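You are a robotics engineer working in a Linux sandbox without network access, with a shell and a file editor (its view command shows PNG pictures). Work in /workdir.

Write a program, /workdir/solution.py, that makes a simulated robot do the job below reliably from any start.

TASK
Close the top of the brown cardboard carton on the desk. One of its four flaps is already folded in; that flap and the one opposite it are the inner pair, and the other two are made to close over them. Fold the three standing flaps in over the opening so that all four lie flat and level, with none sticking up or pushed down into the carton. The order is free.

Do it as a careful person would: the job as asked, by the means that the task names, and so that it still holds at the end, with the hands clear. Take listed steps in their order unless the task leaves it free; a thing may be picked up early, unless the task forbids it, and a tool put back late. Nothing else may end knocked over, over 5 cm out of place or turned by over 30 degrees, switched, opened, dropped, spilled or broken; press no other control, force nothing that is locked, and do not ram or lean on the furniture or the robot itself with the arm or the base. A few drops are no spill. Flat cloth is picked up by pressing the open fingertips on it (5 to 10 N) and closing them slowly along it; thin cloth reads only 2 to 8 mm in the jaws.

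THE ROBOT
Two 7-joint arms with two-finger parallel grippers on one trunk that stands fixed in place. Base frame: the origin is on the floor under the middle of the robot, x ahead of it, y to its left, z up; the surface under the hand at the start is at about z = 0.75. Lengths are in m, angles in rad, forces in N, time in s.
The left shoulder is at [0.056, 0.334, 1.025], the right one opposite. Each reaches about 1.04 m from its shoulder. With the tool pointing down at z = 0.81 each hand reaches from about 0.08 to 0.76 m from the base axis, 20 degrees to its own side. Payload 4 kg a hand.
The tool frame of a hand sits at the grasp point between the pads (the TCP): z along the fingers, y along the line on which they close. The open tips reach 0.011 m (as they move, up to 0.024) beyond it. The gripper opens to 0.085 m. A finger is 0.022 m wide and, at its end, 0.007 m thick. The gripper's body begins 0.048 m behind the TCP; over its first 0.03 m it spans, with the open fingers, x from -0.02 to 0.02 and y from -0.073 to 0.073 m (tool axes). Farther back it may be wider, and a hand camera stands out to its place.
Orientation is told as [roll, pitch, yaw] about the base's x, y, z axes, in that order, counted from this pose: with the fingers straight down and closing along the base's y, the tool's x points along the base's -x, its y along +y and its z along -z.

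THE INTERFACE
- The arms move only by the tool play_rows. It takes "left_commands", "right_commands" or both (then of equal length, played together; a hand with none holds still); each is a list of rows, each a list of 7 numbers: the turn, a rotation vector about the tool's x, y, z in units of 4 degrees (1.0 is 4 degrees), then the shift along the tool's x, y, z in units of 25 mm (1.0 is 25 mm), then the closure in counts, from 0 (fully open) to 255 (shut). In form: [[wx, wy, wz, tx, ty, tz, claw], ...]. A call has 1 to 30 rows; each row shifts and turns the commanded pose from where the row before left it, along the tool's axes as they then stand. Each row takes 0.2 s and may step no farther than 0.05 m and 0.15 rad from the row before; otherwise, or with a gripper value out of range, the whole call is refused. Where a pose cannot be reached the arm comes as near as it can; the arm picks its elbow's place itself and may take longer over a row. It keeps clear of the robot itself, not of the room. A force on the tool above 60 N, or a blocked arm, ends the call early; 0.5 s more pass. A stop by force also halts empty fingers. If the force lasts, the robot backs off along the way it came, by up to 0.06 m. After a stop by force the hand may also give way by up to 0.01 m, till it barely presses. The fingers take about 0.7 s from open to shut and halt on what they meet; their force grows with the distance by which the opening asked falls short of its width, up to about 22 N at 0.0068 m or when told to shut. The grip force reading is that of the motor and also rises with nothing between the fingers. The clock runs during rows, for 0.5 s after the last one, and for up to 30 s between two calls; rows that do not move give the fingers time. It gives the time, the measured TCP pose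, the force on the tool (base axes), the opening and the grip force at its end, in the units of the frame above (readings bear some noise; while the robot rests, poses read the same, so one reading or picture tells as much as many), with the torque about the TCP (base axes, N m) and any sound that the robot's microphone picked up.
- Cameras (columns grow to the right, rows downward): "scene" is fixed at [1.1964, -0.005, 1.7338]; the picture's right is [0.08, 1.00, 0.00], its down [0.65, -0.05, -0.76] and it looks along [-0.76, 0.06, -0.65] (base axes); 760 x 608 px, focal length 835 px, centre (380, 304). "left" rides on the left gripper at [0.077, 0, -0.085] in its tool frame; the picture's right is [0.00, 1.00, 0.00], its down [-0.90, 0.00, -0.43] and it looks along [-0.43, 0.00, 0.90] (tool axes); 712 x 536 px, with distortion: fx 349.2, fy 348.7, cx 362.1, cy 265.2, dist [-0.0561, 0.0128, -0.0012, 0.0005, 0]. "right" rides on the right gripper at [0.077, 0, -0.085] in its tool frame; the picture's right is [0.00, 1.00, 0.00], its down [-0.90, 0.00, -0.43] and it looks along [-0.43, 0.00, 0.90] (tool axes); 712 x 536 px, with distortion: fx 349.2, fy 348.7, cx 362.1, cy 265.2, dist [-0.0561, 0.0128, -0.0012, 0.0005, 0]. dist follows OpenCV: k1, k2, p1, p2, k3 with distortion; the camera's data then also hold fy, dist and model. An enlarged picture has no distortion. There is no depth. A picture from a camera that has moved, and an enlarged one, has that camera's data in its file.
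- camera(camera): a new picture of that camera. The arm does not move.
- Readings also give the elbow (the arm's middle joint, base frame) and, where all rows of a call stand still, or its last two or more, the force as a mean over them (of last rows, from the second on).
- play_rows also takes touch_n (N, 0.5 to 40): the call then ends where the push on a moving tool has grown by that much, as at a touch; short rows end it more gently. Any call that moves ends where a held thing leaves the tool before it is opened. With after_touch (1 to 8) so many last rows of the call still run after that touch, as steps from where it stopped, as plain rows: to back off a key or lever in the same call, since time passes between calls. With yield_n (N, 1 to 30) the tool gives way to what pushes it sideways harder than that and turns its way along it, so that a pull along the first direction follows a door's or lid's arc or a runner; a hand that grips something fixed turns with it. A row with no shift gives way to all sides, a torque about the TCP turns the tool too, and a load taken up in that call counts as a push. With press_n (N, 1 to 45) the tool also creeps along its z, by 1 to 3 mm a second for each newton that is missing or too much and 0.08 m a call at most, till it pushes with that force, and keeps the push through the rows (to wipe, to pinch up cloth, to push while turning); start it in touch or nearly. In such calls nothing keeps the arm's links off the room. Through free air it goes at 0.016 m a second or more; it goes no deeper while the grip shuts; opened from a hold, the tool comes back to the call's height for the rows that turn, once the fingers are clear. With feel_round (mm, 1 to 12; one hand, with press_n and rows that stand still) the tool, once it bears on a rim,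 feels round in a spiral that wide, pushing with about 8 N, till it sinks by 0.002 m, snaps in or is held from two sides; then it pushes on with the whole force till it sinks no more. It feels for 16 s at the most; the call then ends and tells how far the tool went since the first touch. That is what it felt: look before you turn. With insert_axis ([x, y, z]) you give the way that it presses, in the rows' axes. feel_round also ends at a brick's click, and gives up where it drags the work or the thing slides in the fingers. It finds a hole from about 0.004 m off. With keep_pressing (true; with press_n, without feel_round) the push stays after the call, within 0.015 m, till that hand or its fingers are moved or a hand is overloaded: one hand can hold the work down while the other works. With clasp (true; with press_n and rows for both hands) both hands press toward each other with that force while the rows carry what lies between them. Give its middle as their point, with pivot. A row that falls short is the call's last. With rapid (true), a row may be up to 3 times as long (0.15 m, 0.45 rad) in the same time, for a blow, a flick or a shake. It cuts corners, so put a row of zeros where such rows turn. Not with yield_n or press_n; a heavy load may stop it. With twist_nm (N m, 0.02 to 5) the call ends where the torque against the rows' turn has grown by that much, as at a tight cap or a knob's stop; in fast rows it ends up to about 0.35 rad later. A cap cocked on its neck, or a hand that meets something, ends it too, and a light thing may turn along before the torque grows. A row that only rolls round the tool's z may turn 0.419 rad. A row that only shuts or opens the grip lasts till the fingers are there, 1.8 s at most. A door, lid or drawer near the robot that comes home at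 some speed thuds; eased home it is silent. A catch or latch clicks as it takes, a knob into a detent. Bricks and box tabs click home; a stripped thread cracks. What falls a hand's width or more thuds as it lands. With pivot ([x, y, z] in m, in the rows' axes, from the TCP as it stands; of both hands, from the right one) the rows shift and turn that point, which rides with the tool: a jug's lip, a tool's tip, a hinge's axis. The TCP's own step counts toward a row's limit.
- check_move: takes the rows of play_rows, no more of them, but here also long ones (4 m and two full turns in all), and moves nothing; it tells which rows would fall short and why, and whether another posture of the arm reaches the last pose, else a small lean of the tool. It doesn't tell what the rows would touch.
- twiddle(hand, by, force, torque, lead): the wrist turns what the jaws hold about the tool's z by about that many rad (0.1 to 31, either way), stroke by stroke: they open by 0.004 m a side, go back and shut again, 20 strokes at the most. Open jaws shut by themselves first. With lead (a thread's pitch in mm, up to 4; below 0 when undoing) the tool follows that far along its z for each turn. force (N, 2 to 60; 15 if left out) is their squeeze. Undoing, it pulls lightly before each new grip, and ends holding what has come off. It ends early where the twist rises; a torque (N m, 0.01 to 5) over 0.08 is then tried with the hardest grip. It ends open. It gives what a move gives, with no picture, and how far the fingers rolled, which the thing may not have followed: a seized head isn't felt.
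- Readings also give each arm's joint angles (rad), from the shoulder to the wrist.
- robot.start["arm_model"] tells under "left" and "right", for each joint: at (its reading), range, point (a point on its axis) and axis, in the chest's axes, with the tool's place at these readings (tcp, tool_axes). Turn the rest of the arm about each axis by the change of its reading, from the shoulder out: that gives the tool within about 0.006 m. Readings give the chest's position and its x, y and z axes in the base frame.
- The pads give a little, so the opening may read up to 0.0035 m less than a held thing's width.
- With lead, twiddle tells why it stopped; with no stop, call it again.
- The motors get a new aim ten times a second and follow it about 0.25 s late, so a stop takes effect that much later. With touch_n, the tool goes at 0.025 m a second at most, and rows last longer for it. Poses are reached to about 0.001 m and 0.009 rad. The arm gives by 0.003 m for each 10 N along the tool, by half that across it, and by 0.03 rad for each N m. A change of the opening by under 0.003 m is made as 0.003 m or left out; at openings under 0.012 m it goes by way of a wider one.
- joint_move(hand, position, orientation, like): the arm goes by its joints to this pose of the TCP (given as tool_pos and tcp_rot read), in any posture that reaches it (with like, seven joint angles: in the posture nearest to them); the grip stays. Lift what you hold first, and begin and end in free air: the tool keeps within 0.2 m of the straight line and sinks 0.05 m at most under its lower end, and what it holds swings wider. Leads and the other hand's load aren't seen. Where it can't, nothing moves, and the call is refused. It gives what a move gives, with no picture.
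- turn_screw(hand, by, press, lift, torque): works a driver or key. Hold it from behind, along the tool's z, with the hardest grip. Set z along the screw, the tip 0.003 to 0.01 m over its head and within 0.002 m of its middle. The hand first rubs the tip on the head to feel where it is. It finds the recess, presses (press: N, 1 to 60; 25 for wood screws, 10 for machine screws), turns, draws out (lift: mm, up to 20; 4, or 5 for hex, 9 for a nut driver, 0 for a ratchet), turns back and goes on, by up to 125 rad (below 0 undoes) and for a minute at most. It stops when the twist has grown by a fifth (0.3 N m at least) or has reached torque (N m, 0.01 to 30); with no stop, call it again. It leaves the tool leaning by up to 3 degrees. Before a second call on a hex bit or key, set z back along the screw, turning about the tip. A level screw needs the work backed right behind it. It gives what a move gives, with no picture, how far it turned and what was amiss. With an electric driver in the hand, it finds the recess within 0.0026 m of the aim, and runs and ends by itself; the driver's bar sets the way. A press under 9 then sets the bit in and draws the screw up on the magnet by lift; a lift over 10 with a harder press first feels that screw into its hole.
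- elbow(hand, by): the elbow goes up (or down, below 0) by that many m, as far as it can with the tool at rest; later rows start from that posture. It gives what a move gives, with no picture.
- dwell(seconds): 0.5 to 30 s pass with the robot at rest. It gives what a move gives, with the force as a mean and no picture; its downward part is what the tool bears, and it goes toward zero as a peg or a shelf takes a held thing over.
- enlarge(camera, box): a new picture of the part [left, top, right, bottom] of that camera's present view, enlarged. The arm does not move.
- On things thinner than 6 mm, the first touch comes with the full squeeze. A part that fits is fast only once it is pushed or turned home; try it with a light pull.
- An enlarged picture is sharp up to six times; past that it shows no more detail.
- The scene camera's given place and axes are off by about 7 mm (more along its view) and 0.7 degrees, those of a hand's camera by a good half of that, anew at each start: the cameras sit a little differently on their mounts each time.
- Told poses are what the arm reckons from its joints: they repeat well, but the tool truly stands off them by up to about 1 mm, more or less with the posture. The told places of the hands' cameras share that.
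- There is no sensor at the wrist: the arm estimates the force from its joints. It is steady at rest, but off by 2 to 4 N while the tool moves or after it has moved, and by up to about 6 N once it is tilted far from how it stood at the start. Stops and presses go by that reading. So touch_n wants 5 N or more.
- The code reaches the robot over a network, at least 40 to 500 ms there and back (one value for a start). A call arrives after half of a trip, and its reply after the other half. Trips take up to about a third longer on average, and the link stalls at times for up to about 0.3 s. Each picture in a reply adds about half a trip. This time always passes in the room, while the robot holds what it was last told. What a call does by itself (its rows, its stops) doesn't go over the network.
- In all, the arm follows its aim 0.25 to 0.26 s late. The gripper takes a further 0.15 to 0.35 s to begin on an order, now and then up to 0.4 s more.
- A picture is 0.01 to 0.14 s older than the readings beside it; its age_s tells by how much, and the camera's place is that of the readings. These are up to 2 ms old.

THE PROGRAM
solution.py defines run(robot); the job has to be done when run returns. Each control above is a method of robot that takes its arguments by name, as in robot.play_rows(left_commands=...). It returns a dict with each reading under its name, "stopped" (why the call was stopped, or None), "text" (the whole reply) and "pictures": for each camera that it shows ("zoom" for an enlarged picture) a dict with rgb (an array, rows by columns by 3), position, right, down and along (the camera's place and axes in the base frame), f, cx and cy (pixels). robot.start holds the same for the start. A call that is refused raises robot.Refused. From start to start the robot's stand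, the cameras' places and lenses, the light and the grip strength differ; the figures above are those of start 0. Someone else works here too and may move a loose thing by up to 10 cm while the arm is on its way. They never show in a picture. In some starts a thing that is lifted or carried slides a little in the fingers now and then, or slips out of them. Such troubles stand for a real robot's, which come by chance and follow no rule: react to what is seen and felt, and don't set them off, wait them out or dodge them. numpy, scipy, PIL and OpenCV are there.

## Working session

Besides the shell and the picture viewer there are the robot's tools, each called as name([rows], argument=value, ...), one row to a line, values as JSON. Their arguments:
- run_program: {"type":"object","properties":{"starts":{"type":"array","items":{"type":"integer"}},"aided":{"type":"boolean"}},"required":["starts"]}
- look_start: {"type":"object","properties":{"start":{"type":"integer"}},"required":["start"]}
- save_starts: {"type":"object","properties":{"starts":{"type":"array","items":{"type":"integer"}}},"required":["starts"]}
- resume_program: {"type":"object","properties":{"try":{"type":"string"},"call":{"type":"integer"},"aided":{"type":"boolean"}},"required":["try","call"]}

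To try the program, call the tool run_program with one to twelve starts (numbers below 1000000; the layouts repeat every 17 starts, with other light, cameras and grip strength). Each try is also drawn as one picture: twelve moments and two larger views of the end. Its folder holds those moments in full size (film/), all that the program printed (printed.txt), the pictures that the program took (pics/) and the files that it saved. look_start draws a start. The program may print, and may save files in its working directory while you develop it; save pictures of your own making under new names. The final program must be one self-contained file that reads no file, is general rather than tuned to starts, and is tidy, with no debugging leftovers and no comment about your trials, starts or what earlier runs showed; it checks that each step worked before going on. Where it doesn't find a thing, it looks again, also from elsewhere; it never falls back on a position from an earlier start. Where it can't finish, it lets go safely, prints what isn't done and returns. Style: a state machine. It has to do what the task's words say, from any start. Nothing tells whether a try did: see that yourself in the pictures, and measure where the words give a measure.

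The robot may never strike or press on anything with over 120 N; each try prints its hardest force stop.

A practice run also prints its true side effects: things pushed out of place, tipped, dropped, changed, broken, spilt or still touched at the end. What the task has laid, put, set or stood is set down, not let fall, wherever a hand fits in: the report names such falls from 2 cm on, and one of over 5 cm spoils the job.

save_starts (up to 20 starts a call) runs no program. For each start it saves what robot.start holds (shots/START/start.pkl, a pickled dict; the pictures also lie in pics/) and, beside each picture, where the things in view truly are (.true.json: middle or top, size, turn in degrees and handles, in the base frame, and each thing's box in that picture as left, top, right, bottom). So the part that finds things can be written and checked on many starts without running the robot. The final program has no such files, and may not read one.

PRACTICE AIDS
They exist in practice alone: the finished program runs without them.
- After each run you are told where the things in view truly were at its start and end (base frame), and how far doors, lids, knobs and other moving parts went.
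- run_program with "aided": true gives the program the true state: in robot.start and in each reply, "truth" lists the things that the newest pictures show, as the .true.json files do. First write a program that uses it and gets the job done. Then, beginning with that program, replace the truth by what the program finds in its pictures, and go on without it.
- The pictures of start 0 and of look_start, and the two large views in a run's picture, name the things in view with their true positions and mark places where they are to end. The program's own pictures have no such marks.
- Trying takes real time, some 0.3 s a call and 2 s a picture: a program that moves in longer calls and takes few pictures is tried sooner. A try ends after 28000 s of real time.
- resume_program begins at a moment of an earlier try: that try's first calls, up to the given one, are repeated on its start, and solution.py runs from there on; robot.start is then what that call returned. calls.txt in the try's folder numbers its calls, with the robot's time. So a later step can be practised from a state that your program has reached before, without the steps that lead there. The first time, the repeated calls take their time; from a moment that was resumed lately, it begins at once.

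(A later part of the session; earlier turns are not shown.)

View /workdir/my/all_scene.png

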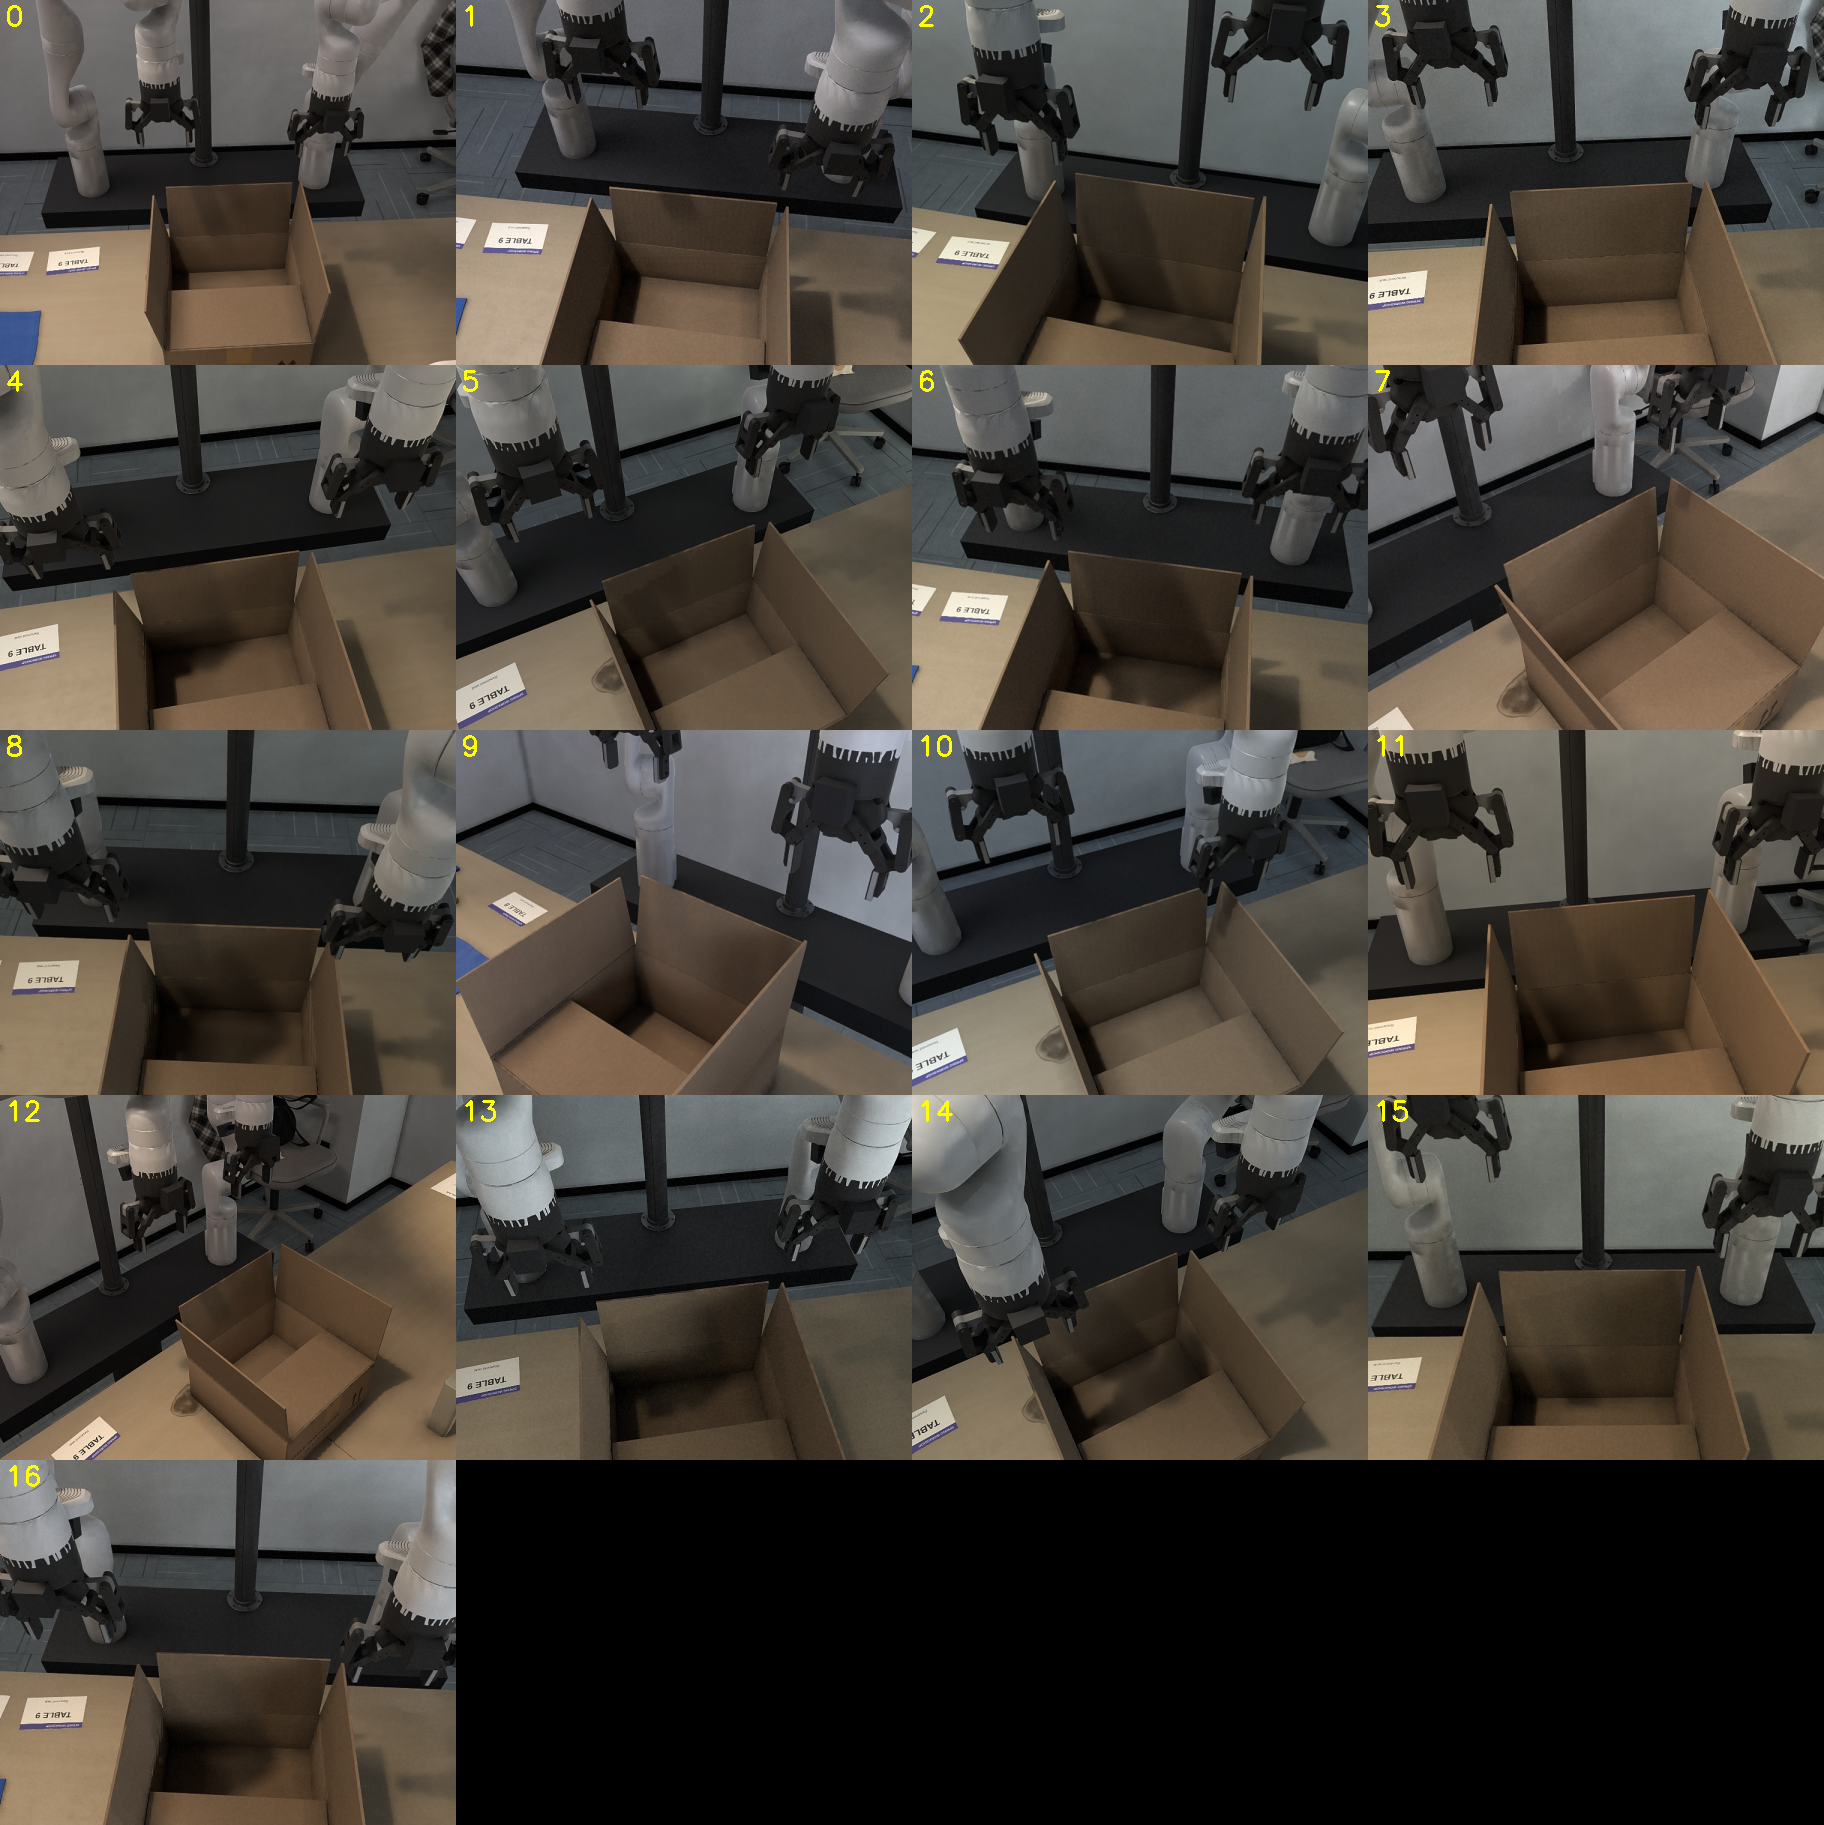

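```bash
cd /workdir; python3 -c "
import json,pickle
for i in range(17):
    t=json.load(open(f'shots/{i}/pics/000_scene.true.json'))
    d=pickle.load(open(f'shots/{i}/start.pkl','rb'))
    print(i, d['left_tool_pos'], d['right_tool_pos'], d['left_tcp_rot'], d['right_tcp_rot'], d['chest position'], d['pictures']['scene']['position'], d['pictures']['scene']['f'])
    for th in t['things']:
        print('    ',{k:v for k,v in th.items() if k not in ('box','moves')})
"; python3 -c "
import numpy, scipy, cv2, PIL; print(numpy.__version__, scipy.__version__, cv2.__version__)
import importlib
for m in ['matplotlib','mujoco','torch','sklearn','numba','skimage']:
    try: importlib.import_module(m); print(m,'ok')
    except Exception as e: print(m,'no')
"
```

```text
0 [0.3934, 0.2382, 1.113] [0.3671, -0.0823, 1.1318] [0.0, 0.0, -0.002] [-0.002, 0.001, -0.002] [0.0001, 0.0001, 1.0247] [ 1.1964 -0.005   1.7338] 835.2
     {'name': 'carton far flap', 'centre': [0.395, 0.05, 0.952], 'axis': [0.0, -1.0, 0.0], 'pivot': [0.407, 0.05, 0.885], 'now': 10.0, 'shut_open': [-90.0, 72.0]}
     {'name': 'carton wall flap', 'centre': [0.55, 0.196, 0.966], 'axis': [-1.0, 0.0, 0.0], 'pivot': [0.55, 0.191, 0.89], 'now': 3.0, 'shut_open': [-90.0, 3.0]}
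     {'name': 'carton room flap', 'centre': [0.55, -0.103, 0.953], 'axis': [1.0, 0.0, 0.0], 'pivot': [0.55, -0.092, 0.89], 'now': 10.0, 'shut_open': [-90.0, 128.0]}
     {'name': 'carton near flap', 'centre': [0.625, 0.05, 0.885], 'axis': [0.0, 1.0, 0.0], 'pivot': [0.693, 0.05, 0.885], 'now': -90.0, 'shut_open': [-90.0, 104.0]}
     {'name': 'open carton', 'centre': [0.55, 0.05, 0.82], 'size': [0.287, 0.29, 0.14], 'yaw': 90.0, 'tilt': 0, 'foot_top_z': [0.75, 0.89]}
1 [0.4237, 0.1781, 1.128] [0.3565, -0.121, 1.1926] [-0.002, 0.0, 0.0] [0.0, -0.002, 0.002] [-0.0, -0.0001, 1.0246] [0.8239 0.0418 1.6223] 781.9
     {'name': 'carton far flap', 'centre': [0.395, 0.0, 0.952], 'axis': [0.0, -1.0, 0.0], 'pivot': [0.407, 0.0, 0.885], 'now': 10.0, 'shut_open': [-90.0, 72.0]}
     {'name': 'carton wall flap', 'centre': [0.55, 0.146, 0.966], 'axis': [-1.0, 0.0, 0.0], 'pivot': [0.55, 0.141, 0.89], 'now': 3.0, 'shut_open': [-90.0, 3.0]}
     {'name': 'carton room flap', 'centre': [0.55, -0.153, 0.953], 'axis': [1.0, 0.0, 0.0], 'pivot': [0.55, -0.142, 0.89], 'now': 10.0, 'shut_open': [-90.0, 128.0]}
     {'name': 'carton near flap', 'centre': [0.625, 0.0, 0.885], 'axis': [0.0, 1.0, 0.0], 'pivot': [0.693, 0.0, 0.885], 'now': -90.0, 'shut_open': [-90.0, 104.0]}
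     {'name': 'open carton', 'centre': [0.55, 0.0, 0.82], 'size': [0.287, 0.29, 0.14], 'yaw': 90.0, 'tilt': 0, 'foot_top_z': [0.75, 0.89]}
2 [0.3525, 0.1312, 1.1929] [0.4287, -0.165, 1.1185] [0.0, 0.0, 0.0] [0.0, 0.0, 0.002] [-0.0, -0.0001, 1.0249] [0.8967 0.0888 1.4613] 804.4
     {'name': 'carton far flap', 'centre': [0.345, 0.0, 0.952], 'axis': [0.0, -1.0, 0.0], 'pivot': [0.357, 0.0, 0.885], 'now': 10.0, 'shut_open': [-90.0, 72.0]}
     {'name': 'carton wall flap', 'centre': [0.5, 0.146, 0.966], 'axis': [-1.0, 0.0, 0.0], 'pivot': [0.5, 0.142, 0.89], 'now': 3.0, 'shut_open': [-90.0, 3.0]}
     {'name': 'carton room flap', 'centre': [0.5, -0.152, 0.953], 'axis': [1.0, 0.0, 0.0], 'pivot': [0.5, -0.141, 0.89], 'now': 10.0, 'shut_open': [-90.0, 128.0]}
     {'name': 'carton near flap', 'centre': [0.575, 0.0, 0.885], 'axis': [0.0, 1.0, 0.0], 'pivot': [0.643, 0.0, 0.885], 'now': -90.0, 'shut_open': [-90.0, 104.0]}
     {'name': 'open carton', 'centre': [0.5, 0.0, 0.82], 'size': [0.287, 0.29, 0.14], 'yaw': 90.0, 'tilt': 0, 'foot_top_z': [0.75, 0.89]}
     {'name': 'wet wipes pack', 'centre': [0.793, -0.255, 0.926], 'corners': [[0.714, -0.226, 0.909], [0.733, -0.313, 0.909], [0.872, -0.284, 0.909], [0.854, -0.196, 0.909]], 'top_z': 0.958}
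     {'name': 'place card', 'centre': [0.3, -0.39, 0.751], 'size': [0.127, 0.076, 0.0], 'yaw': -85.0, 'tilt': 0, 'foot_top_z': [0.75, 0.751]}
3 [0.4005, 0.2253, 1.1451] [0.3465, -0.146, 1.158] [0.0, 0.0, 0.002] [0.0, 0.0, 0.0] [0.0001, 0.0001, 1.0248] [9.2250e-01 3.0000e-04 1.5033e+00] 799.7
     {'name': 'carton far flap', 'centre': [0.395, 0.05, 0.952], 'axis': [0.0, -1.0, 0.0], 'pivot': [0.407, 0.05, 0.885], 'now': 10.0, 'shut_open': [-90.0, 72.0]}
     {'name': 'carton wall flap', 'centre': [0.55, 0.196, 0.966], 'axis': [-1.0, 0.0, 0.0], 'pivot': [0.55, 0.192, 0.89], 'now': 3.0, 'shut_open': [-90.0, 3.0]}
     {'name': 'carton room flap', 'centre': [0.55, -0.102, 0.953], 'axis': [1.0, 0.0, 0.0], 'pivot': [0.55, -0.091, 0.89], 'now': 10.0, 'shut_open': [-90.0, 128.0]}
     {'name': 'carton near flap', 'centre': [0.625, 0.05, 0.885], 'axis': [0.0, 1.0, 0.0], 'pivot': [0.693, 0.05, 0.885], 'now': -90.0, 'shut_open': [-90.0, 104.0]}
     {'name': 'open carton', 'centre': [0.55, 0.05, 0.82], 'size': [0.287, 0.29, 0.14], 'yaw': 90.0, 'tilt': 0, 'foot_top_z': [0.75, 0.89]}
4 [0.4055, 0.2165, 1.1456] [0.4124, -0.2013, 1.1071] [0.0, 0.0, 0.002] [0.0, 0.002, 0.002] [-0.0001, -0.0001, 1.0247] [ 0.7922 -0.0547  1.641 ] 771.7
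     {'name': 'carton far flap', 'centre': [0.395, 0.0, 0.952], 'axis': [0.0, -1.0, 0.0], 'pivot': [0.407, 0.0, 0.885], 'now': 10.0, 'shut_open': [-90.0, 72.0]}
     {'name': 'carton wall flap', 'centre': [0.55, 0.146, 0.966], 'axis': [-1.0, 0.0, 0.0], 'pivot': [0.55, 0.142, 0.89], 'now': 3.0, 'shut_open': [-90.0, 3.0]}
     {'name': 'carton room flap', 'centre': [0.55, -0.152, 0.953], 'axis': [1.0, 0.0, 0.0], 'pivot': [0.55, -0.141, 0.89], 'now': 10.0, 'shut_open': [-90.0, 128.0]}
     {'name': 'carton near flap', 'centre': [0.625, 0.0, 0.885], 'axis': [0.0, 1.0, 0.0], 'pivot': [0.693, 0.0, 0.885], 'now': -90.0, 'shut_open': [-90.0, 104.0]}
     {'name': 'open carton', 'centre': [0.55, 0.0, 0.82], 'size': [0.287, 0.29, 0.14], 'yaw': 90.0, 'tilt': 0, 'foot_top_z': [0.75, 0.89]}
     {'name': 'place card', 'centre': [0.35, -0.39, 0.751], 'size': [0.127, 0.076, 0.0], 'yaw': -85.0, 'tilt': 0, 'foot_top_z': [0.75, 0.751]}
5 [0.3434, 0.1538, 1.1644] [0.3301, -0.1804, 1.1783] [0.0, 0.0, 0.0] [0.0, 0.002, 0.0] [0.0001, 0.0001, 1.0248] [ 0.7411 -0.1949  1.6029] 755.1
     {'name': 'carton far flap', 'centre': [0.345, 0.0, 0.952], 'axis': [0.0, -1.0, 0.0], 'pivot': [0.357, 0.0, 0.885], 'now': 10.0, 'shut_open': [-90.0, 72.0]}
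     {'name': 'carton wall flap', 'centre': [0.5, 0.146, 0.966], 'axis': [-1.0, 0.0, 0.0], 'pivot': [0.5, 0.142, 0.89], 'now': 3.0, 'shut_open': [-90.0, 3.0]}
     {'name': 'carton room flap', 'centre': [0.5, -0.152, 0.953], 'axis': [1.0, 0.0, 0.0], 'pivot': [0.5, -0.141, 0.89], 'now': 10.0, 'shut_open': [-90.0, 128.0]}
     {'name': 'carton near flap', 'centre': [0.575, 0.0, 0.885], 'axis': [0.0, 1.0, 0.0], 'pivot': [0.643, 0.0, 0.885], 'now': -90.0, 'shut_open': [-90.0, 104.0]}
     {'name': 'open carton', 'centre': [0.5, 0.0, 0.82], 'size': [0.287, 0.29, 0.14], 'yaw': 90.0, 'tilt': 0, 'foot_top_z': [0.75, 0.89]}
6 [0.3939, 0.2367, 1.154] [0.4446, -0.1186, 1.1295] [0.0, 0.0, 0.0] [0.0, 0.0, 0.0] [-0.0, 0.0001, 1.0248] [0.8622 0.1211 1.5796] 780.5
     {'name': 'carton far flap', 'centre': [0.395, 0.05, 0.952], 'axis': [0.0, -1.0, 0.0], 'pivot': [0.407, 0.05, 0.885], 'now': 10.0, 'shut_open': [-90.0, 72.0]}
     {'name': 'carton wall flap', 'centre': [0.55, 0.196, 0.966], 'axis': [-1.0, 0.0, 0.0], 'pivot': [0.55, 0.191, 0.89], 'now': 3.0, 'shut_open': [-90.0, 3.0]}
     {'name': 'carton room flap', 'centre': [0.55, -0.103, 0.953], 'axis': [1.0, 0.0, 0.0], 'pivot': [0.55, -0.092, 0.89], 'now': 10.0, 'shut_open': [-90.0, 128.0]}
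     {'name': 'carton near flap', 'centre': [0.625, 0.05, 0.885], 'axis': [0.0, 1.0, 0.0], 'pivot': [0.693, 0.05, 0.885], 'now': -90.0, 'shut_open': [-90.0, 104.0]}
     {'name': 'open carton', 'centre': [0.55, 0.05, 0.82], 'size': [0.287, 0.29, 0.14], 'yaw': 90.0, 'tilt': 0, 'foot_top_z': [0.75, 0.89]}
     {'name': 'place card', 'centre': [0.35, -0.34, 0.751], 'size': [0.127, 0.076, 0.0], 'yaw': -85.0, 'tilt': 0, 'foot_top_z': [0.75, 0.751]}
7 [0.4377, 0.141, 1.1414] [0.3394, -0.1627, 1.1798] [0.0, 0.0, 0.001] [0.0, 0.002, 0.0] [-0.0, 0.0, 1.0249] [ 0.8227 -0.3357  1.5039] 835.2
     {'name': 'carton far flap', 'centre': [0.395, 0.0, 0.952], 'axis': [0.0, -1.0, 0.0], 'pivot': [0.407, 0.0, 0.885], 'now': 10.0, 'shut_open': [-90.0, 72.0]}
     {'name': 'carton wall flap', 'centre': [0.55, 0.146, 0.966], 'axis': [-1.0, 0.0, 0.0], 'pivot': [0.55, 0.142, 0.89], 'now': 3.0, 'shut_open': [-90.0, 3.0]}
     {'name': 'carton room flap', 'centre': [0.55, -0.152, 0.953], 'axis': [1.0, 0.0, 0.0], 'pivot': [0.55, -0.141, 0.89], 'now': 10.0, 'shut_open': [-90.0, 128.0]}
     {'name': 'carton near flap', 'centre': [0.625, 0.0, 0.885], 'axis': [0.0, 1.0, 0.0], 'pivot': [0.693, 0.0, 0.885], 'now': -90.0, 'shut_open': [-90.0, 104.0]}
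     {'name': 'open carton', 'centre': [0.55, 0.0, 0.82], 'size': [0.287, 0.29, 0.14], 'yaw': 90.0, 'tilt': 0, 'foot_top_z': [0.75, 0.89]}
8 [0.4212, 0.1835, 1.1015] [0.414, -0.1991, 1.1603] [-0.004, 0.0, 0.0] [0.0, 0.0, 0.002] [-0.0001, -0.0002, 1.025] [ 7.4770e-01 -1.3000e-03  1.6303e+00] 774.9
     {'name': 'carton far flap', 'centre': [0.345, 0.0, 0.952], 'axis': [0.0, -1.0, 0.0], 'pivot': [0.357, 0.0, 0.885], 'now': 10.0, 'shut_open': [-90.0, 72.0]}
     {'name': 'carton wall flap', 'centre': [0.5, 0.146, 0.966], 'axis': [-1.0, 0.0, 0.0], 'pivot': [0.5, 0.142, 0.89], 'now': 3.0, 'shut_open': [-90.0, 3.0]}
     {'name': 'carton room flap', 'centre': [0.5, -0.152, 0.953], 'axis': [1.0, 0.0, 0.0], 'pivot': [0.5, -0.141, 0.89], 'now': 10.0, 'shut_open': [-90.0, 128.0]}
     {'name': 'carton near flap', 'centre': [0.575, 0.0, 0.885], 'axis': [0.0, 1.0, 0.0], 'pivot': [0.643, 0.0, 0.885], 'now': -90.0, 'shut_open': [-90.0, 104.0]}
     {'name': 'open carton', 'centre': [0.5, 0.0, 0.82], 'size': [0.287, 0.29, 0.14], 'yaw': 90.0, 'tilt': 0, 'foot_top_z': [0.75, 0.89]}
     {'name': 'wet wipes pack', 'centre': [0.793, -0.255, 0.926], 'corners': [[0.714, -0.226, 0.909], [0.733, -0.313, 0.909], [0.872, -0.284, 0.909], [0.854, -0.196, 0.909]], 'top_z': 0.958}
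9 [0.4068, 0.2137, 1.1432] [0.3605, -0.1098, 1.1797] [0.0, 0.0, -0.002] [-0.002, -0.002, 0.0] [-0.0001, -0.0, 1.025] [0.8866 0.3617 1.4373] 835.2
     {'name': 'carton far flap', 'centre': [0.395, 0.05, 0.952], 'axis': [0.0, -1.0, 0.0], 'pivot': [0.407, 0.05, 0.885], 'now': 10.0, 'shut_open': [-90.0, 72.0]}
     {'name': 'carton wall flap', 'centre': [0.55, 0.196, 0.966], 'axis': [-1.0, 0.0, 0.0], 'pivot': [0.55, 0.191, 0.89], 'now': 3.0, 'shut_open': [-90.0, 3.0]}
     {'name': 'carton room flap', 'centre': [0.55, -0.103, 0.953], 'axis': [1.0, 0.0, 0.0], 'pivot': [0.55, -0.092, 0.89], 'now': 10.0, 'shut_open': [-90.0, 128.0]}
     {'name': 'carton near flap', 'centre': [0.625, 0.05, 0.885], 'axis': [0.0, 1.0, 0.0], 'pivot': [0.693, 0.05, 0.885], 'now': -90.0, 'shut_open': [-90.0, 104.0]}
     {'name': 'open carton', 'centre': [0.55, 0.05, 0.82], 'size': [0.287, 0.29, 0.14], 'yaw': 90.0, 'tilt': 0, 'foot_top_z': [0.75, 0.89]}
10 [0.4368, 0.1442, 1.0771] [0.3484, -0.1424, 1.17] [0.0, 0.0, 0.002] [0.0, 0.0, 0.0] [0.0001, 0.0001, 1.0249] [ 0.8437 -0.1978  1.5586] 774.2
     {'name': 'carton far flap', 'centre': [0.395, 0.0, 0.952], 'axis': [0.0, -1.0, 0.0], 'pivot': [0.407, 0.0, 0.885], 'now': 10.0, 'shut_open': [-90.0, 72.0]}
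     {'name': 'carton wall flap', 'centre': [0.55, 0.146, 0.966], 'axis': [-1.0, 0.0, 0.0], 'pivot': [0.55, 0.141, 0.89], 'now': 3.0, 'shut_open': [-90.0, 3.0]}
     {'name': 'carton room flap', 'centre': [0.55, -0.153, 0.953], 'axis': [1.0, 0.0, 0.0], 'pivot': [0.55, -0.142, 0.89], 'now': 10.0, 'shut_open': [-90.0, 128.0]}
     {'name': 'carton near flap', 'centre': [0.625, 0.0, 0.885], 'axis': [0.0, 1.0, 0.0], 'pivot': [0.693, 0.0, 0.885], 'now': -90.0, 'shut_open': [-90.0, 104.0]}
     {'name': 'open carton', 'centre': [0.55, 0.0, 0.82], 'size': [0.287, 0.29, 0.14], 'yaw': 90.0, 'tilt': 0, 'foot_top_z': [0.75, 0.89]}
11 [0.4163, 0.1966, 1.1025] [0.4194, -0.1887, 1.1365] [0.0, -0.004, 0.0] [0.0, 0.0, 0.0] [-0.0001, -0.0, 1.0247] [ 0.9222 -0.0884  1.4369] 826.4
     {'name': 'carton far flap', 'centre': [0.345, 0.0, 0.952], 'axis': [0.0, -1.0, 0.0], 'pivot': [0.357, 0.0, 0.885], 'now': 10.0, 'shut_open': [-90.0, 72.0]}
     {'name': 'carton wall flap', 'centre': [0.5, 0.146, 0.966], 'axis': [-1.0, 0.0, 0.0], 'pivot': [0.5, 0.141, 0.89], 'now': 3.0, 'shut_open': [-90.0, 3.0]}
     {'name': 'carton room flap', 'centre': [0.5, -0.153, 0.953], 'axis': [1.0, 0.0, 0.0], 'pivot': [0.5, -0.142, 0.89], 'now': 10.0, 'shut_open': [-90.0, 128.0]}
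     {'name': 'carton near flap', 'centre': [0.575, 0.0, 0.885], 'axis': [0.0, 1.0, 0.0], 'pivot': [0.643, 0.0, 0.885], 'now': -90.0, 'shut_open': [-90.0, 104.0]}
     {'name': 'open carton', 'centre': [0.5, 0.0, 0.82], 'size': [0.287, 0.29, 0.14], 'yaw': 90.0, 'tilt': 0, 'foot_top_z': [0.75, 0.89]}
     {'name': 'wet wipes pack', 'centre': [0.793, -0.255, 0.926], 'corners': [[0.714, -0.226, 0.909], [0.733, -0.313, 0.909], [0.872, -0.284, 0.909], [0.853, -0.196, 0.909]], 'top_z': 0.958}
12 [0.3369, 0.167, 1.1796] [0.3638, -0.0975, 1.1877] [0.0, -0.002, 0.0] [-0.003, 0.0, 0.002] [-0.0, -0.0002, 1.0248] [ 0.9891 -0.5224  1.7179] 835.2
     {'name': 'carton far flap', 'centre': [0.395, 0.05, 0.952], 'axis': [0.0, -1.0, 0.0], 'pivot': [0.407, 0.05, 0.885], 'now': 10.0, 'shut_open': [-90.0, 72.0]}
     {'name': 'carton wall flap', 'centre': [0.55, 0.196, 0.966], 'axis': [-1.0, 0.0, 0.0], 'pivot': [0.55, 0.191, 0.89], 'now': 3.0, 'shut_open': [-90.0, 3.0]}
     {'name': 'carton room flap', 'centre': [0.55, -0.103, 0.953], 'axis': [1.0, 0.0, 0.0], 'pivot': [0.55, -0.092, 0.89], 'now': 10.0, 'shut_open': [-90.0, 128.0]}
     {'name': 'carton near flap', 'centre': [0.625, 0.05, 0.885], 'axis': [0.0, 1.0, 0.0], 'pivot': [0.693, 0.05, 0.885], 'now': -90.0, 'shut_open': [-90.0, 104.0]}
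13 [0.4188, 0.1904, 1.1304] [0.4219, -0.1831, 1.128] [0.0, 0.0, 0.0] [0.002, -0.002, 0.002] [-0.0, -0.0, 1.0248] [ 0.8182 -0.0611  1.6176] 772.4
     {'name': 'carton far flap', 'centre': [0.395, 0.0, 0.952], 'axis': [0.0, -1.0, 0.0], 'pivot': [0.407, 0.0, 0.885], 'now': 10.0, 'shut_open': [-90.0, 72.0]}
     {'name': 'carton wall flap', 'centre': [0.55, 0.146, 0.966], 'axis': [-1.0, 0.0, 0.0], 'pivot': [0.55, 0.141, 0.89], 'now': 3.0, 'shut_open': [-90.0, 3.0]}
     {'name': 'carton room flap', 'centre': [0.55, -0.153, 0.953], 'axis': [1.0, 0.0, 0.0], 'pivot': [0.55, -0.142, 0.89], 'now': 10.0, 'shut_open': [-90.0, 128.0]}
     {'name': 'carton near flap', 'centre': [0.625, 0.0, 0.885], 'axis': [0.0, 1.0, 0.0], 'pivot': [0.693, 0.0, 0.885], 'now': -90.0, 'shut_open': [-90.0, 104.0]}
     {'name': 'open carton', 'centre': [0.55, 0.0, 0.82], 'size': [0.287, 0.29, 0.14], 'yaw': 90.0, 'tilt': 0, 'foot_top_z': [0.75, 0.89]}
     {'name': 'place card', 'centre': [0.35, -0.39, 0.751], 'size': [0.127, 0.076, 0.0], 'yaw': -85.0, 'tilt': 0, 'foot_top_z': [0.75, 0.751]}
     {'name': 'back leaf of the table 9 card', 'centre': [0.35, -0.39, 0.75], 'axis': [0.09, -1.0, 0.0], 'pivot': [0.388, -0.387, 0.75], 'now': -0.0, 'shut_open': [0.0, 180.0]}
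14 [0.411, 0.2053, 1.1136] [0.4382, -0.1392, 1.1255] [-0.002, 0.0, 0.0] [0.0, 0.0, 0.0] [-0.0, 0.0001, 1.0248] [ 0.7421 -0.1544  1.6301] 759.1
     {'name': 'carton far flap', 'centre': [0.345, 0.0, 0.952], 'axis': [0.0, -1.0, 0.0], 'pivot': [0.357, 0.0, 0.885], 'now': 10.0, 'shut_open': [-90.0, 72.0]}
     {'name': 'carton wall flap', 'centre': [0.5, 0.146, 0.966], 'axis': [-1.0, 0.0, 0.0], 'pivot': [0.5, 0.141, 0.89], 'now': 3.0, 'shut_open': [-90.0, 3.0]}
     {'name': 'carton room flap', 'centre': [0.5, -0.153, 0.953], 'axis': [1.0, 0.0, 0.0], 'pivot': [0.5, -0.142, 0.89], 'now': 10.0, 'shut_open': [-90.0, 128.0]}
     {'name': 'carton near flap', 'centre': [0.575, 0.0, 0.885], 'axis': [0.0, 1.0, 0.0], 'pivot': [0.643, 0.0, 0.885], 'now': -90.0, 'shut_open': [-90.0, 104.0]}
     {'name': 'open carton', 'centre': [0.5, 0.0, 0.82], 'size': [0.287, 0.29, 0.14], 'yaw': 90.0, 'tilt': 0, 'foot_top_z': [0.75, 0.89]}
     {'name': 'wet wipes pack', 'centre': [0.793, -0.255, 0.926], 'corners': [[0.714, -0.226, 0.909], [0.733, -0.313, 0.909], [0.872, -0.284, 0.909], [0.853, -0.196, 0.909]], 'top_z': 0.958}
15 [0.4111, 0.207, 1.1133] [0.3349, -0.1713, 1.1783] [-0.002, -0.002, 0.002] [0.0, 0.0, 0.0] [-0.0, -0.0002, 1.0249] [9.1290e-01 1.3000e-03 1.4748e+00] 834.2
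     {'name': 'carton far flap', 'centre': [0.345, 0.0, 0.952], 'axis': [0.0, -1.0, 0.0], 'pivot': [0.357, 0.0, 0.885], 'now': 10.0, 'shut_open': [-90.0, 72.0]}
     {'name': 'carton wall flap', 'centre': [0.5, 0.146, 0.966], 'axis': [-1.0, 0.0, 0.0], 'pivot': [0.5, 0.141, 0.89], 'now': 3.0, 'shut_open': [-90.0, 3.0]}
     {'name': 'carton room flap', 'centre': [0.5, -0.153, 0.953], 'axis': [1.0, 0.0, 0.0], 'pivot': [0.5, -0.142, 0.89], 'now': 10.0, 'shut_open': [-90.0, 128.0]}
     {'name': 'carton near flap', 'centre': [0.575, 0.0, 0.885], 'axis': [0.0, 1.0, 0.0], 'pivot': [0.643, 0.0, 0.885], 'now': -90.0, 'shut_open': [-90.0, 104.0]}
     {'name': 'open carton', 'centre': [0.5, 0.0, 0.82], 'size': [0.287, 0.29, 0.14], 'yaw': 90.0, 'tilt': 0, 'foot_top_z': [0.75, 0.89]}
16 [0.4172, 0.1933, 1.1037] [0.4041, -0.2199, 1.1502] [0.0, 0.0, 0.0] [0.0, 0.0, 0.0] [-0.0001, -0.0, 1.0249] [0.7725 0.0058 1.6062] 772.3
     {'name': 'carton far flap', 'centre': [0.345, 0.0, 0.952], 'axis': [0.0, -1.0, 0.0], 'pivot': [0.357, 0.0, 0.885], 'now': 10.0, 'shut_open': [-90.0, 72.0]}
     {'name': 'carton wall flap', 'centre': [0.5, 0.146, 0.966], 'axis': [-1.0, 0.0, 0.0], 'pivot': [0.5, 0.142, 0.89], 'now': 3.0, 'shut_open': [-90.0, 3.0]}
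     {'name': 'carton room flap', 'centre': [0.5, -0.152, 0.953], 'axis': [1.0, 0.0, 0.0], 'pivot': [0.5, -0.141, 0.89], 'now': 10.0, 'shut_open': [-90.0, 128.0]}
     {'name': 'carton near flap', 'centre': [0.575, 0.0, 0.885], 'axis': [0.0, 1.0, 0.0], 'pivot': [0.643, 0.0, 0.885], 'now': -90.0, 'shut_open': [-90.0, 104.0]}
     {'name': 'open carton', 'centre': [0.5, 0.0, 0.82], 'size': [0.287, 0.29, 0.14], 'yaw': 90.0, 'tilt': 0, 'foot_top_z': [0.75, 0.89]}
     {'name': 'place card', 'centre': [0.3, -0.39, 0.751], 'size': [0.127, 0.076, 0.0], 'yaw': -85.0, 'tilt': 0, 'foot_top_z': [0.75, 0.751]}
     {'name': 'back leaf of the table 9 card', 'centre': [0.3, -0.39, 0.75], 'axis': [0.09, -1.0, 0.0], 'pivot': [0.338, -0.387, 0.75], 'now': -0.0, 'shut_open': [0.0, 180.0]}
     {'name': 'wet wipes pack', 'centre': [0.793, -0.255, 0.926], 'corners': [[0.714, -0.226, 0.909], [0.733, -0.313, 0.909], [0.872, -0.284, 0.909], [0.854, -0.196, 0.909]], 'top_z': 0.958}
2.3.5 1.16.1 4.12.0
matplotlib no
mujoco ok
torch no
sklearn no
numba no
skimage no
```

View /workdir/my/all_right.png

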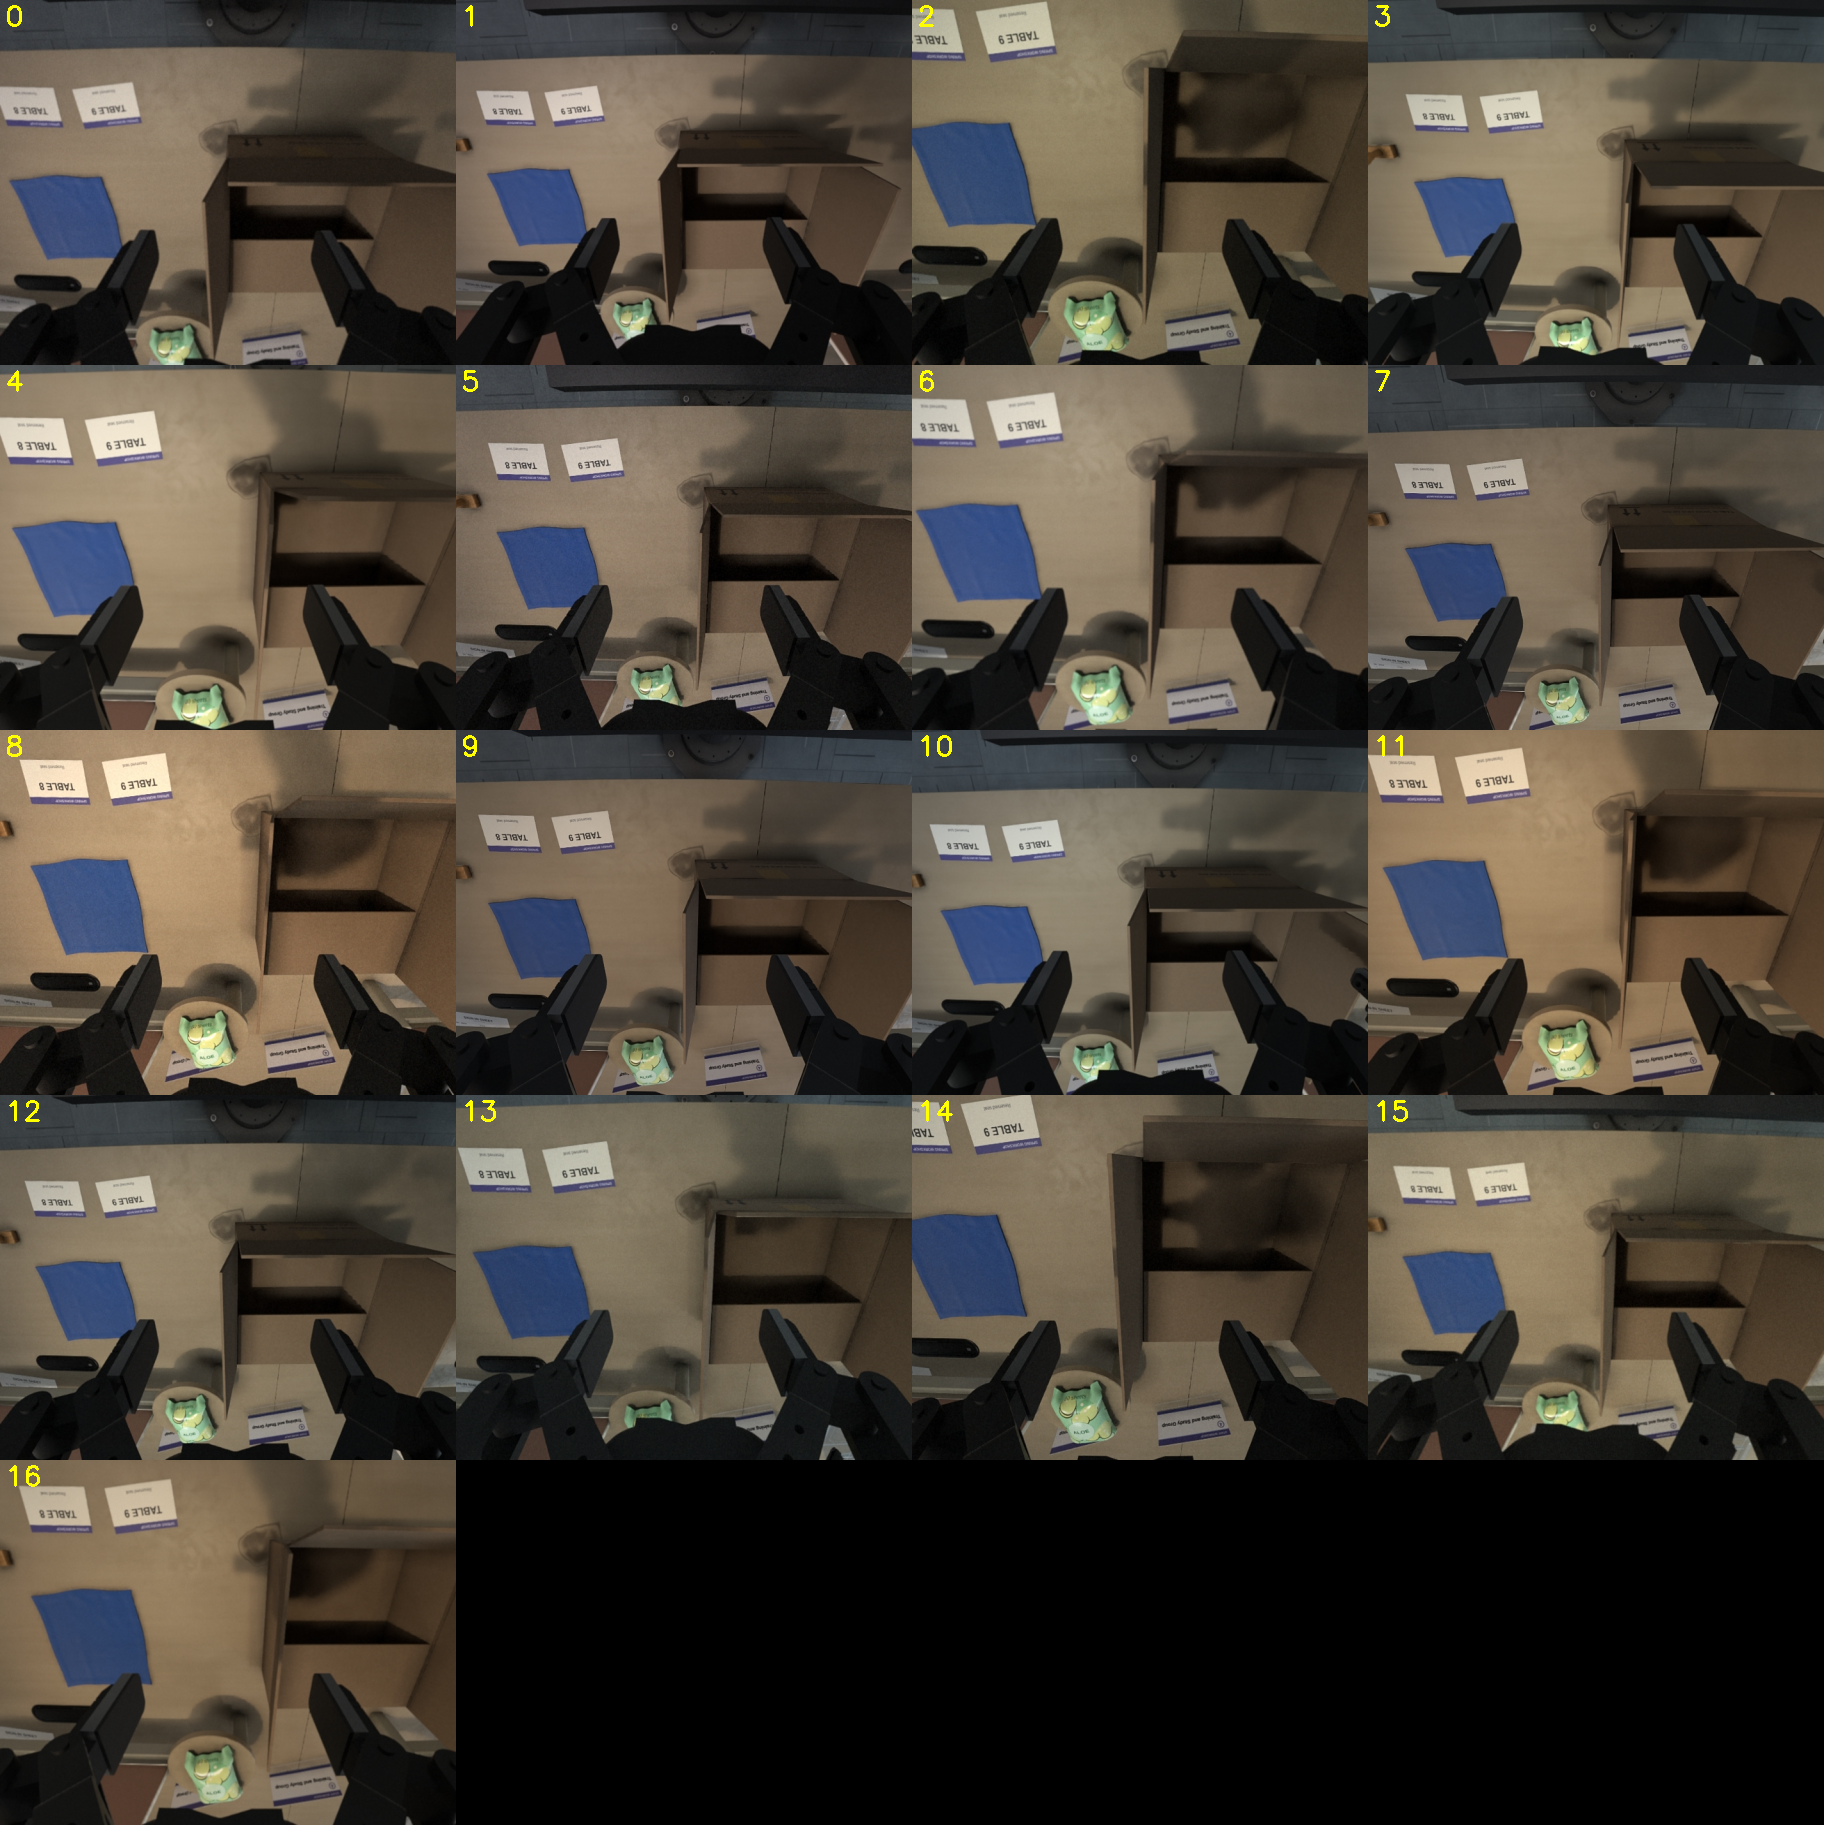

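View /workdir/shots/12/pics/000_scene.png

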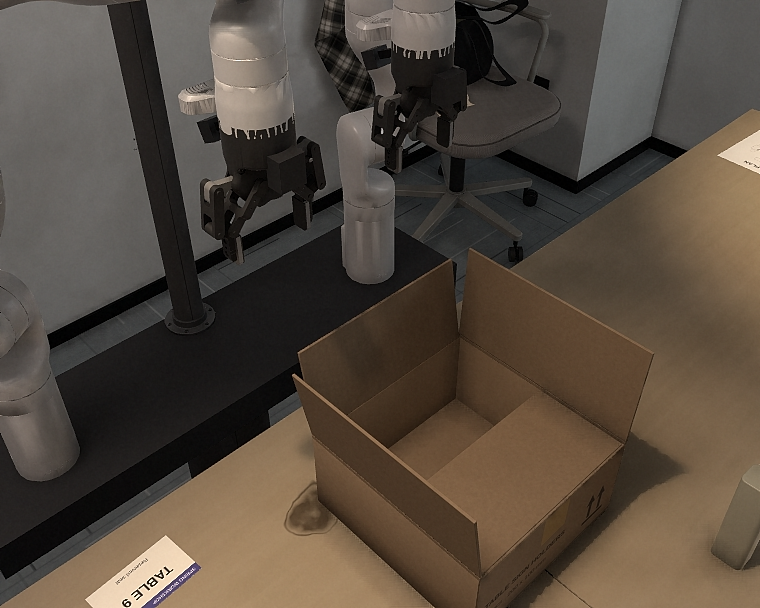

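```bash
cd /workdir; python3 -c "
import json,pickle
for i in [0,1,2]:
  for cam in ['left','right']:
    t=json.load(open(f'shots/{i}/pics/000_{cam}.true.json'))
    print(i,cam)
    for th in t['things']:
        if 'carton' not in th['name']: print('    ',{k:v for k,v in th.items() if k not in ('moves')})
"
```

```text
0 left
0 right
1 left
1 right
2 left
     {'name': 'wet wipes pack', 'centre': [0.793, -0.255, 0.926], 'corners': [[0.714, -0.226, 0.909], [0.733, -0.313, 0.909], [0.872, -0.284, 0.909], [0.854, -0.196, 0.909]], 'top_z': 0.958, 'box': [76, 426, 106, 446]}
     {'name': 'place card', 'centre': [0.3, -0.39, 0.751], 'size': [0.127, 0.076, 0.0], 'yaw': -85.0, 'tilt': 0, 'foot_top_z': [0.75, 0.751], 'box': [-7, 93, 57, 157]}
2 right
     {'name': 'wet wipes pack', 'centre': [0.793, -0.255, 0.926], 'corners': [[0.714, -0.226, 0.909], [0.733, -0.313, 0.909], [0.872, -0.284, 0.909], [0.854, -0.196, 0.909]], 'top_z': 0.958, 'box': [237, 427, 339, 516]}
     {'name': 'place card', 'centre': [0.3, -0.39, 0.751], 'size': [0.127, 0.076, 0.0], 'yaw': -85.0, 'tilt': 0, 'foot_top_z': [0.75, 0.751], 'box': [97, 1, 228, 92]}
```

```bash
cd /workdir; mkdir -p dev; cat > dev/base.py <<'EOF'
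import numpy as np
from scipy.spatial.transform import Rotation as Rot
np.set_printoptions(precision=4, suppress=True, linewidth=200)
DOWN = np.diag([-1.0, 1.0, -1.0])

def rpy(r, p, y):
    return Rot.from_euler("xyz", [r, p, y]).as_matrix() @ DOWN

class Arms:
    def __init__(self, robot):
        self.robot = robot
        self.last = robot.start
        self.claw = {"left": 0, "right": 0}
    def pose(self, h):
        return np.array(self.last[h + "_tool_pos"], float), rpy(*self.last[h + "_tcp_rot"])
    def rows(self, h, way, step, turn=0.12):
        p, R = self.pose(h)
        out = []
        for q, Q in way:
            q = np.array(q, float)
            w = Rot.from_matrix(R.T @ Q).as_rotvec()
            n = max(1, int(np.ceil(max(np.linalg.norm(q - p) / step, np.linalg.norm(w) / turn))))
            d = (q - p) / n
            for _ in range(n):
                out.append([*(w / n / np.radians(4)), *(R.T @ d / 0.025), self.claw[h]])
                R = R @ Rot.from_rotvec(w / n).as_matrix()
            p = q
        return [[float(v) for v in r[:6]] + [int(r[6])] for r in out]
    def go(self, ways, step=0.03, **kw):
        rows = {h: self.rows(h, w, step) for h, w in ways.items()}
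        n = max(len(r) for r in rows.values())
        for h, r in rows.items():
            r += [[0.0] * 6 + [self.claw[h]]] * (n - len(r))
        for i in range(0, n, 30):
            self.last = self.robot.play_rows(**{h + "_commands": r[i:i + 30] for h, r in rows.items()}, **kw)
            if self.last["stopped"]:
                print("stopped", self.last["stopped"])
                break
        return self.last

def truth(rep):
    t = rep.get("truth")
    things = t["things"] if isinstance(t, dict) else t
    return {th["name"]: th for th in things} if things else {}

def brief(rep, h):
    T = truth(rep)
    s = " ".join(f"{k.split()[1]}={v['now']}" for k, v in T.items() if "flap" in k)
    c = T.get("open carton", {})
    return f"t={rep['clock']} pos={rep[h+'_tool_pos']} rot={rep[h+'_tcp_rot']} F={rep[h+'_wrist_force']} | {s} c={c.get('centre')} yaw={c.get('yaw')} tilt={c.get('tilt')} pics={list(rep.get('pictures', {}))}"
EOF
cat dev/base.py > solution.py; cat >> solution.py <<'EOF'

def run(robot):
    A = Arms(robot)
    print(repr(robot.start["truth"])[:600])
    T = truth(robot.start)
    piv = np.array(T["carton far flap"]["pivot"])
    A.claw = {"left": 255, "right": 255}
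    pl, _ = A.pose("left"); pr, _ = A.pose("right")
    r = A.go({"left": [([0.35, 0.36, 1.2], DOWN)], "right": [([piv[0] - 0.06, piv[1], 1.12], DOWN)]})
    print(r["text"]); print(r.keys()); print(brief(r, "right"))
    TIP = 0.02
    def at(a, rad=0.105):
        a = np.radians(a)
        return (piv + [-rad * np.sin(a) - 0.013, 0, rad * np.cos(a) + TIP + 0.002], DOWN)
    r = A.go({"right": [at(25)]}); print(brief(r, "right"))
    cur = 25
    for goal in [-20, -50, -80, -90, -100]:
        r = A.go({"right": [at(a) for a in np.linspace(cur, goal, 12)[1:]]}); print("push", goal, brief(r, "right"))
        back = goal + 35
        r = A.go({"right": [at(a) for a in np.linspace(goal, back, 5)[1:]]}); print("back", back, brief(r, "right"))
        cur = back
    r = A.go({"right": [([piv[0] + 0.02, piv[1], 1.12], DOWN)]}); print(brief(r, "right"))
    r = robot.dwell(seconds=20); r = robot.camera(camera="scene"); print(r["text"]); print(r["truth"])
EOF
```

```text
(no output)
```

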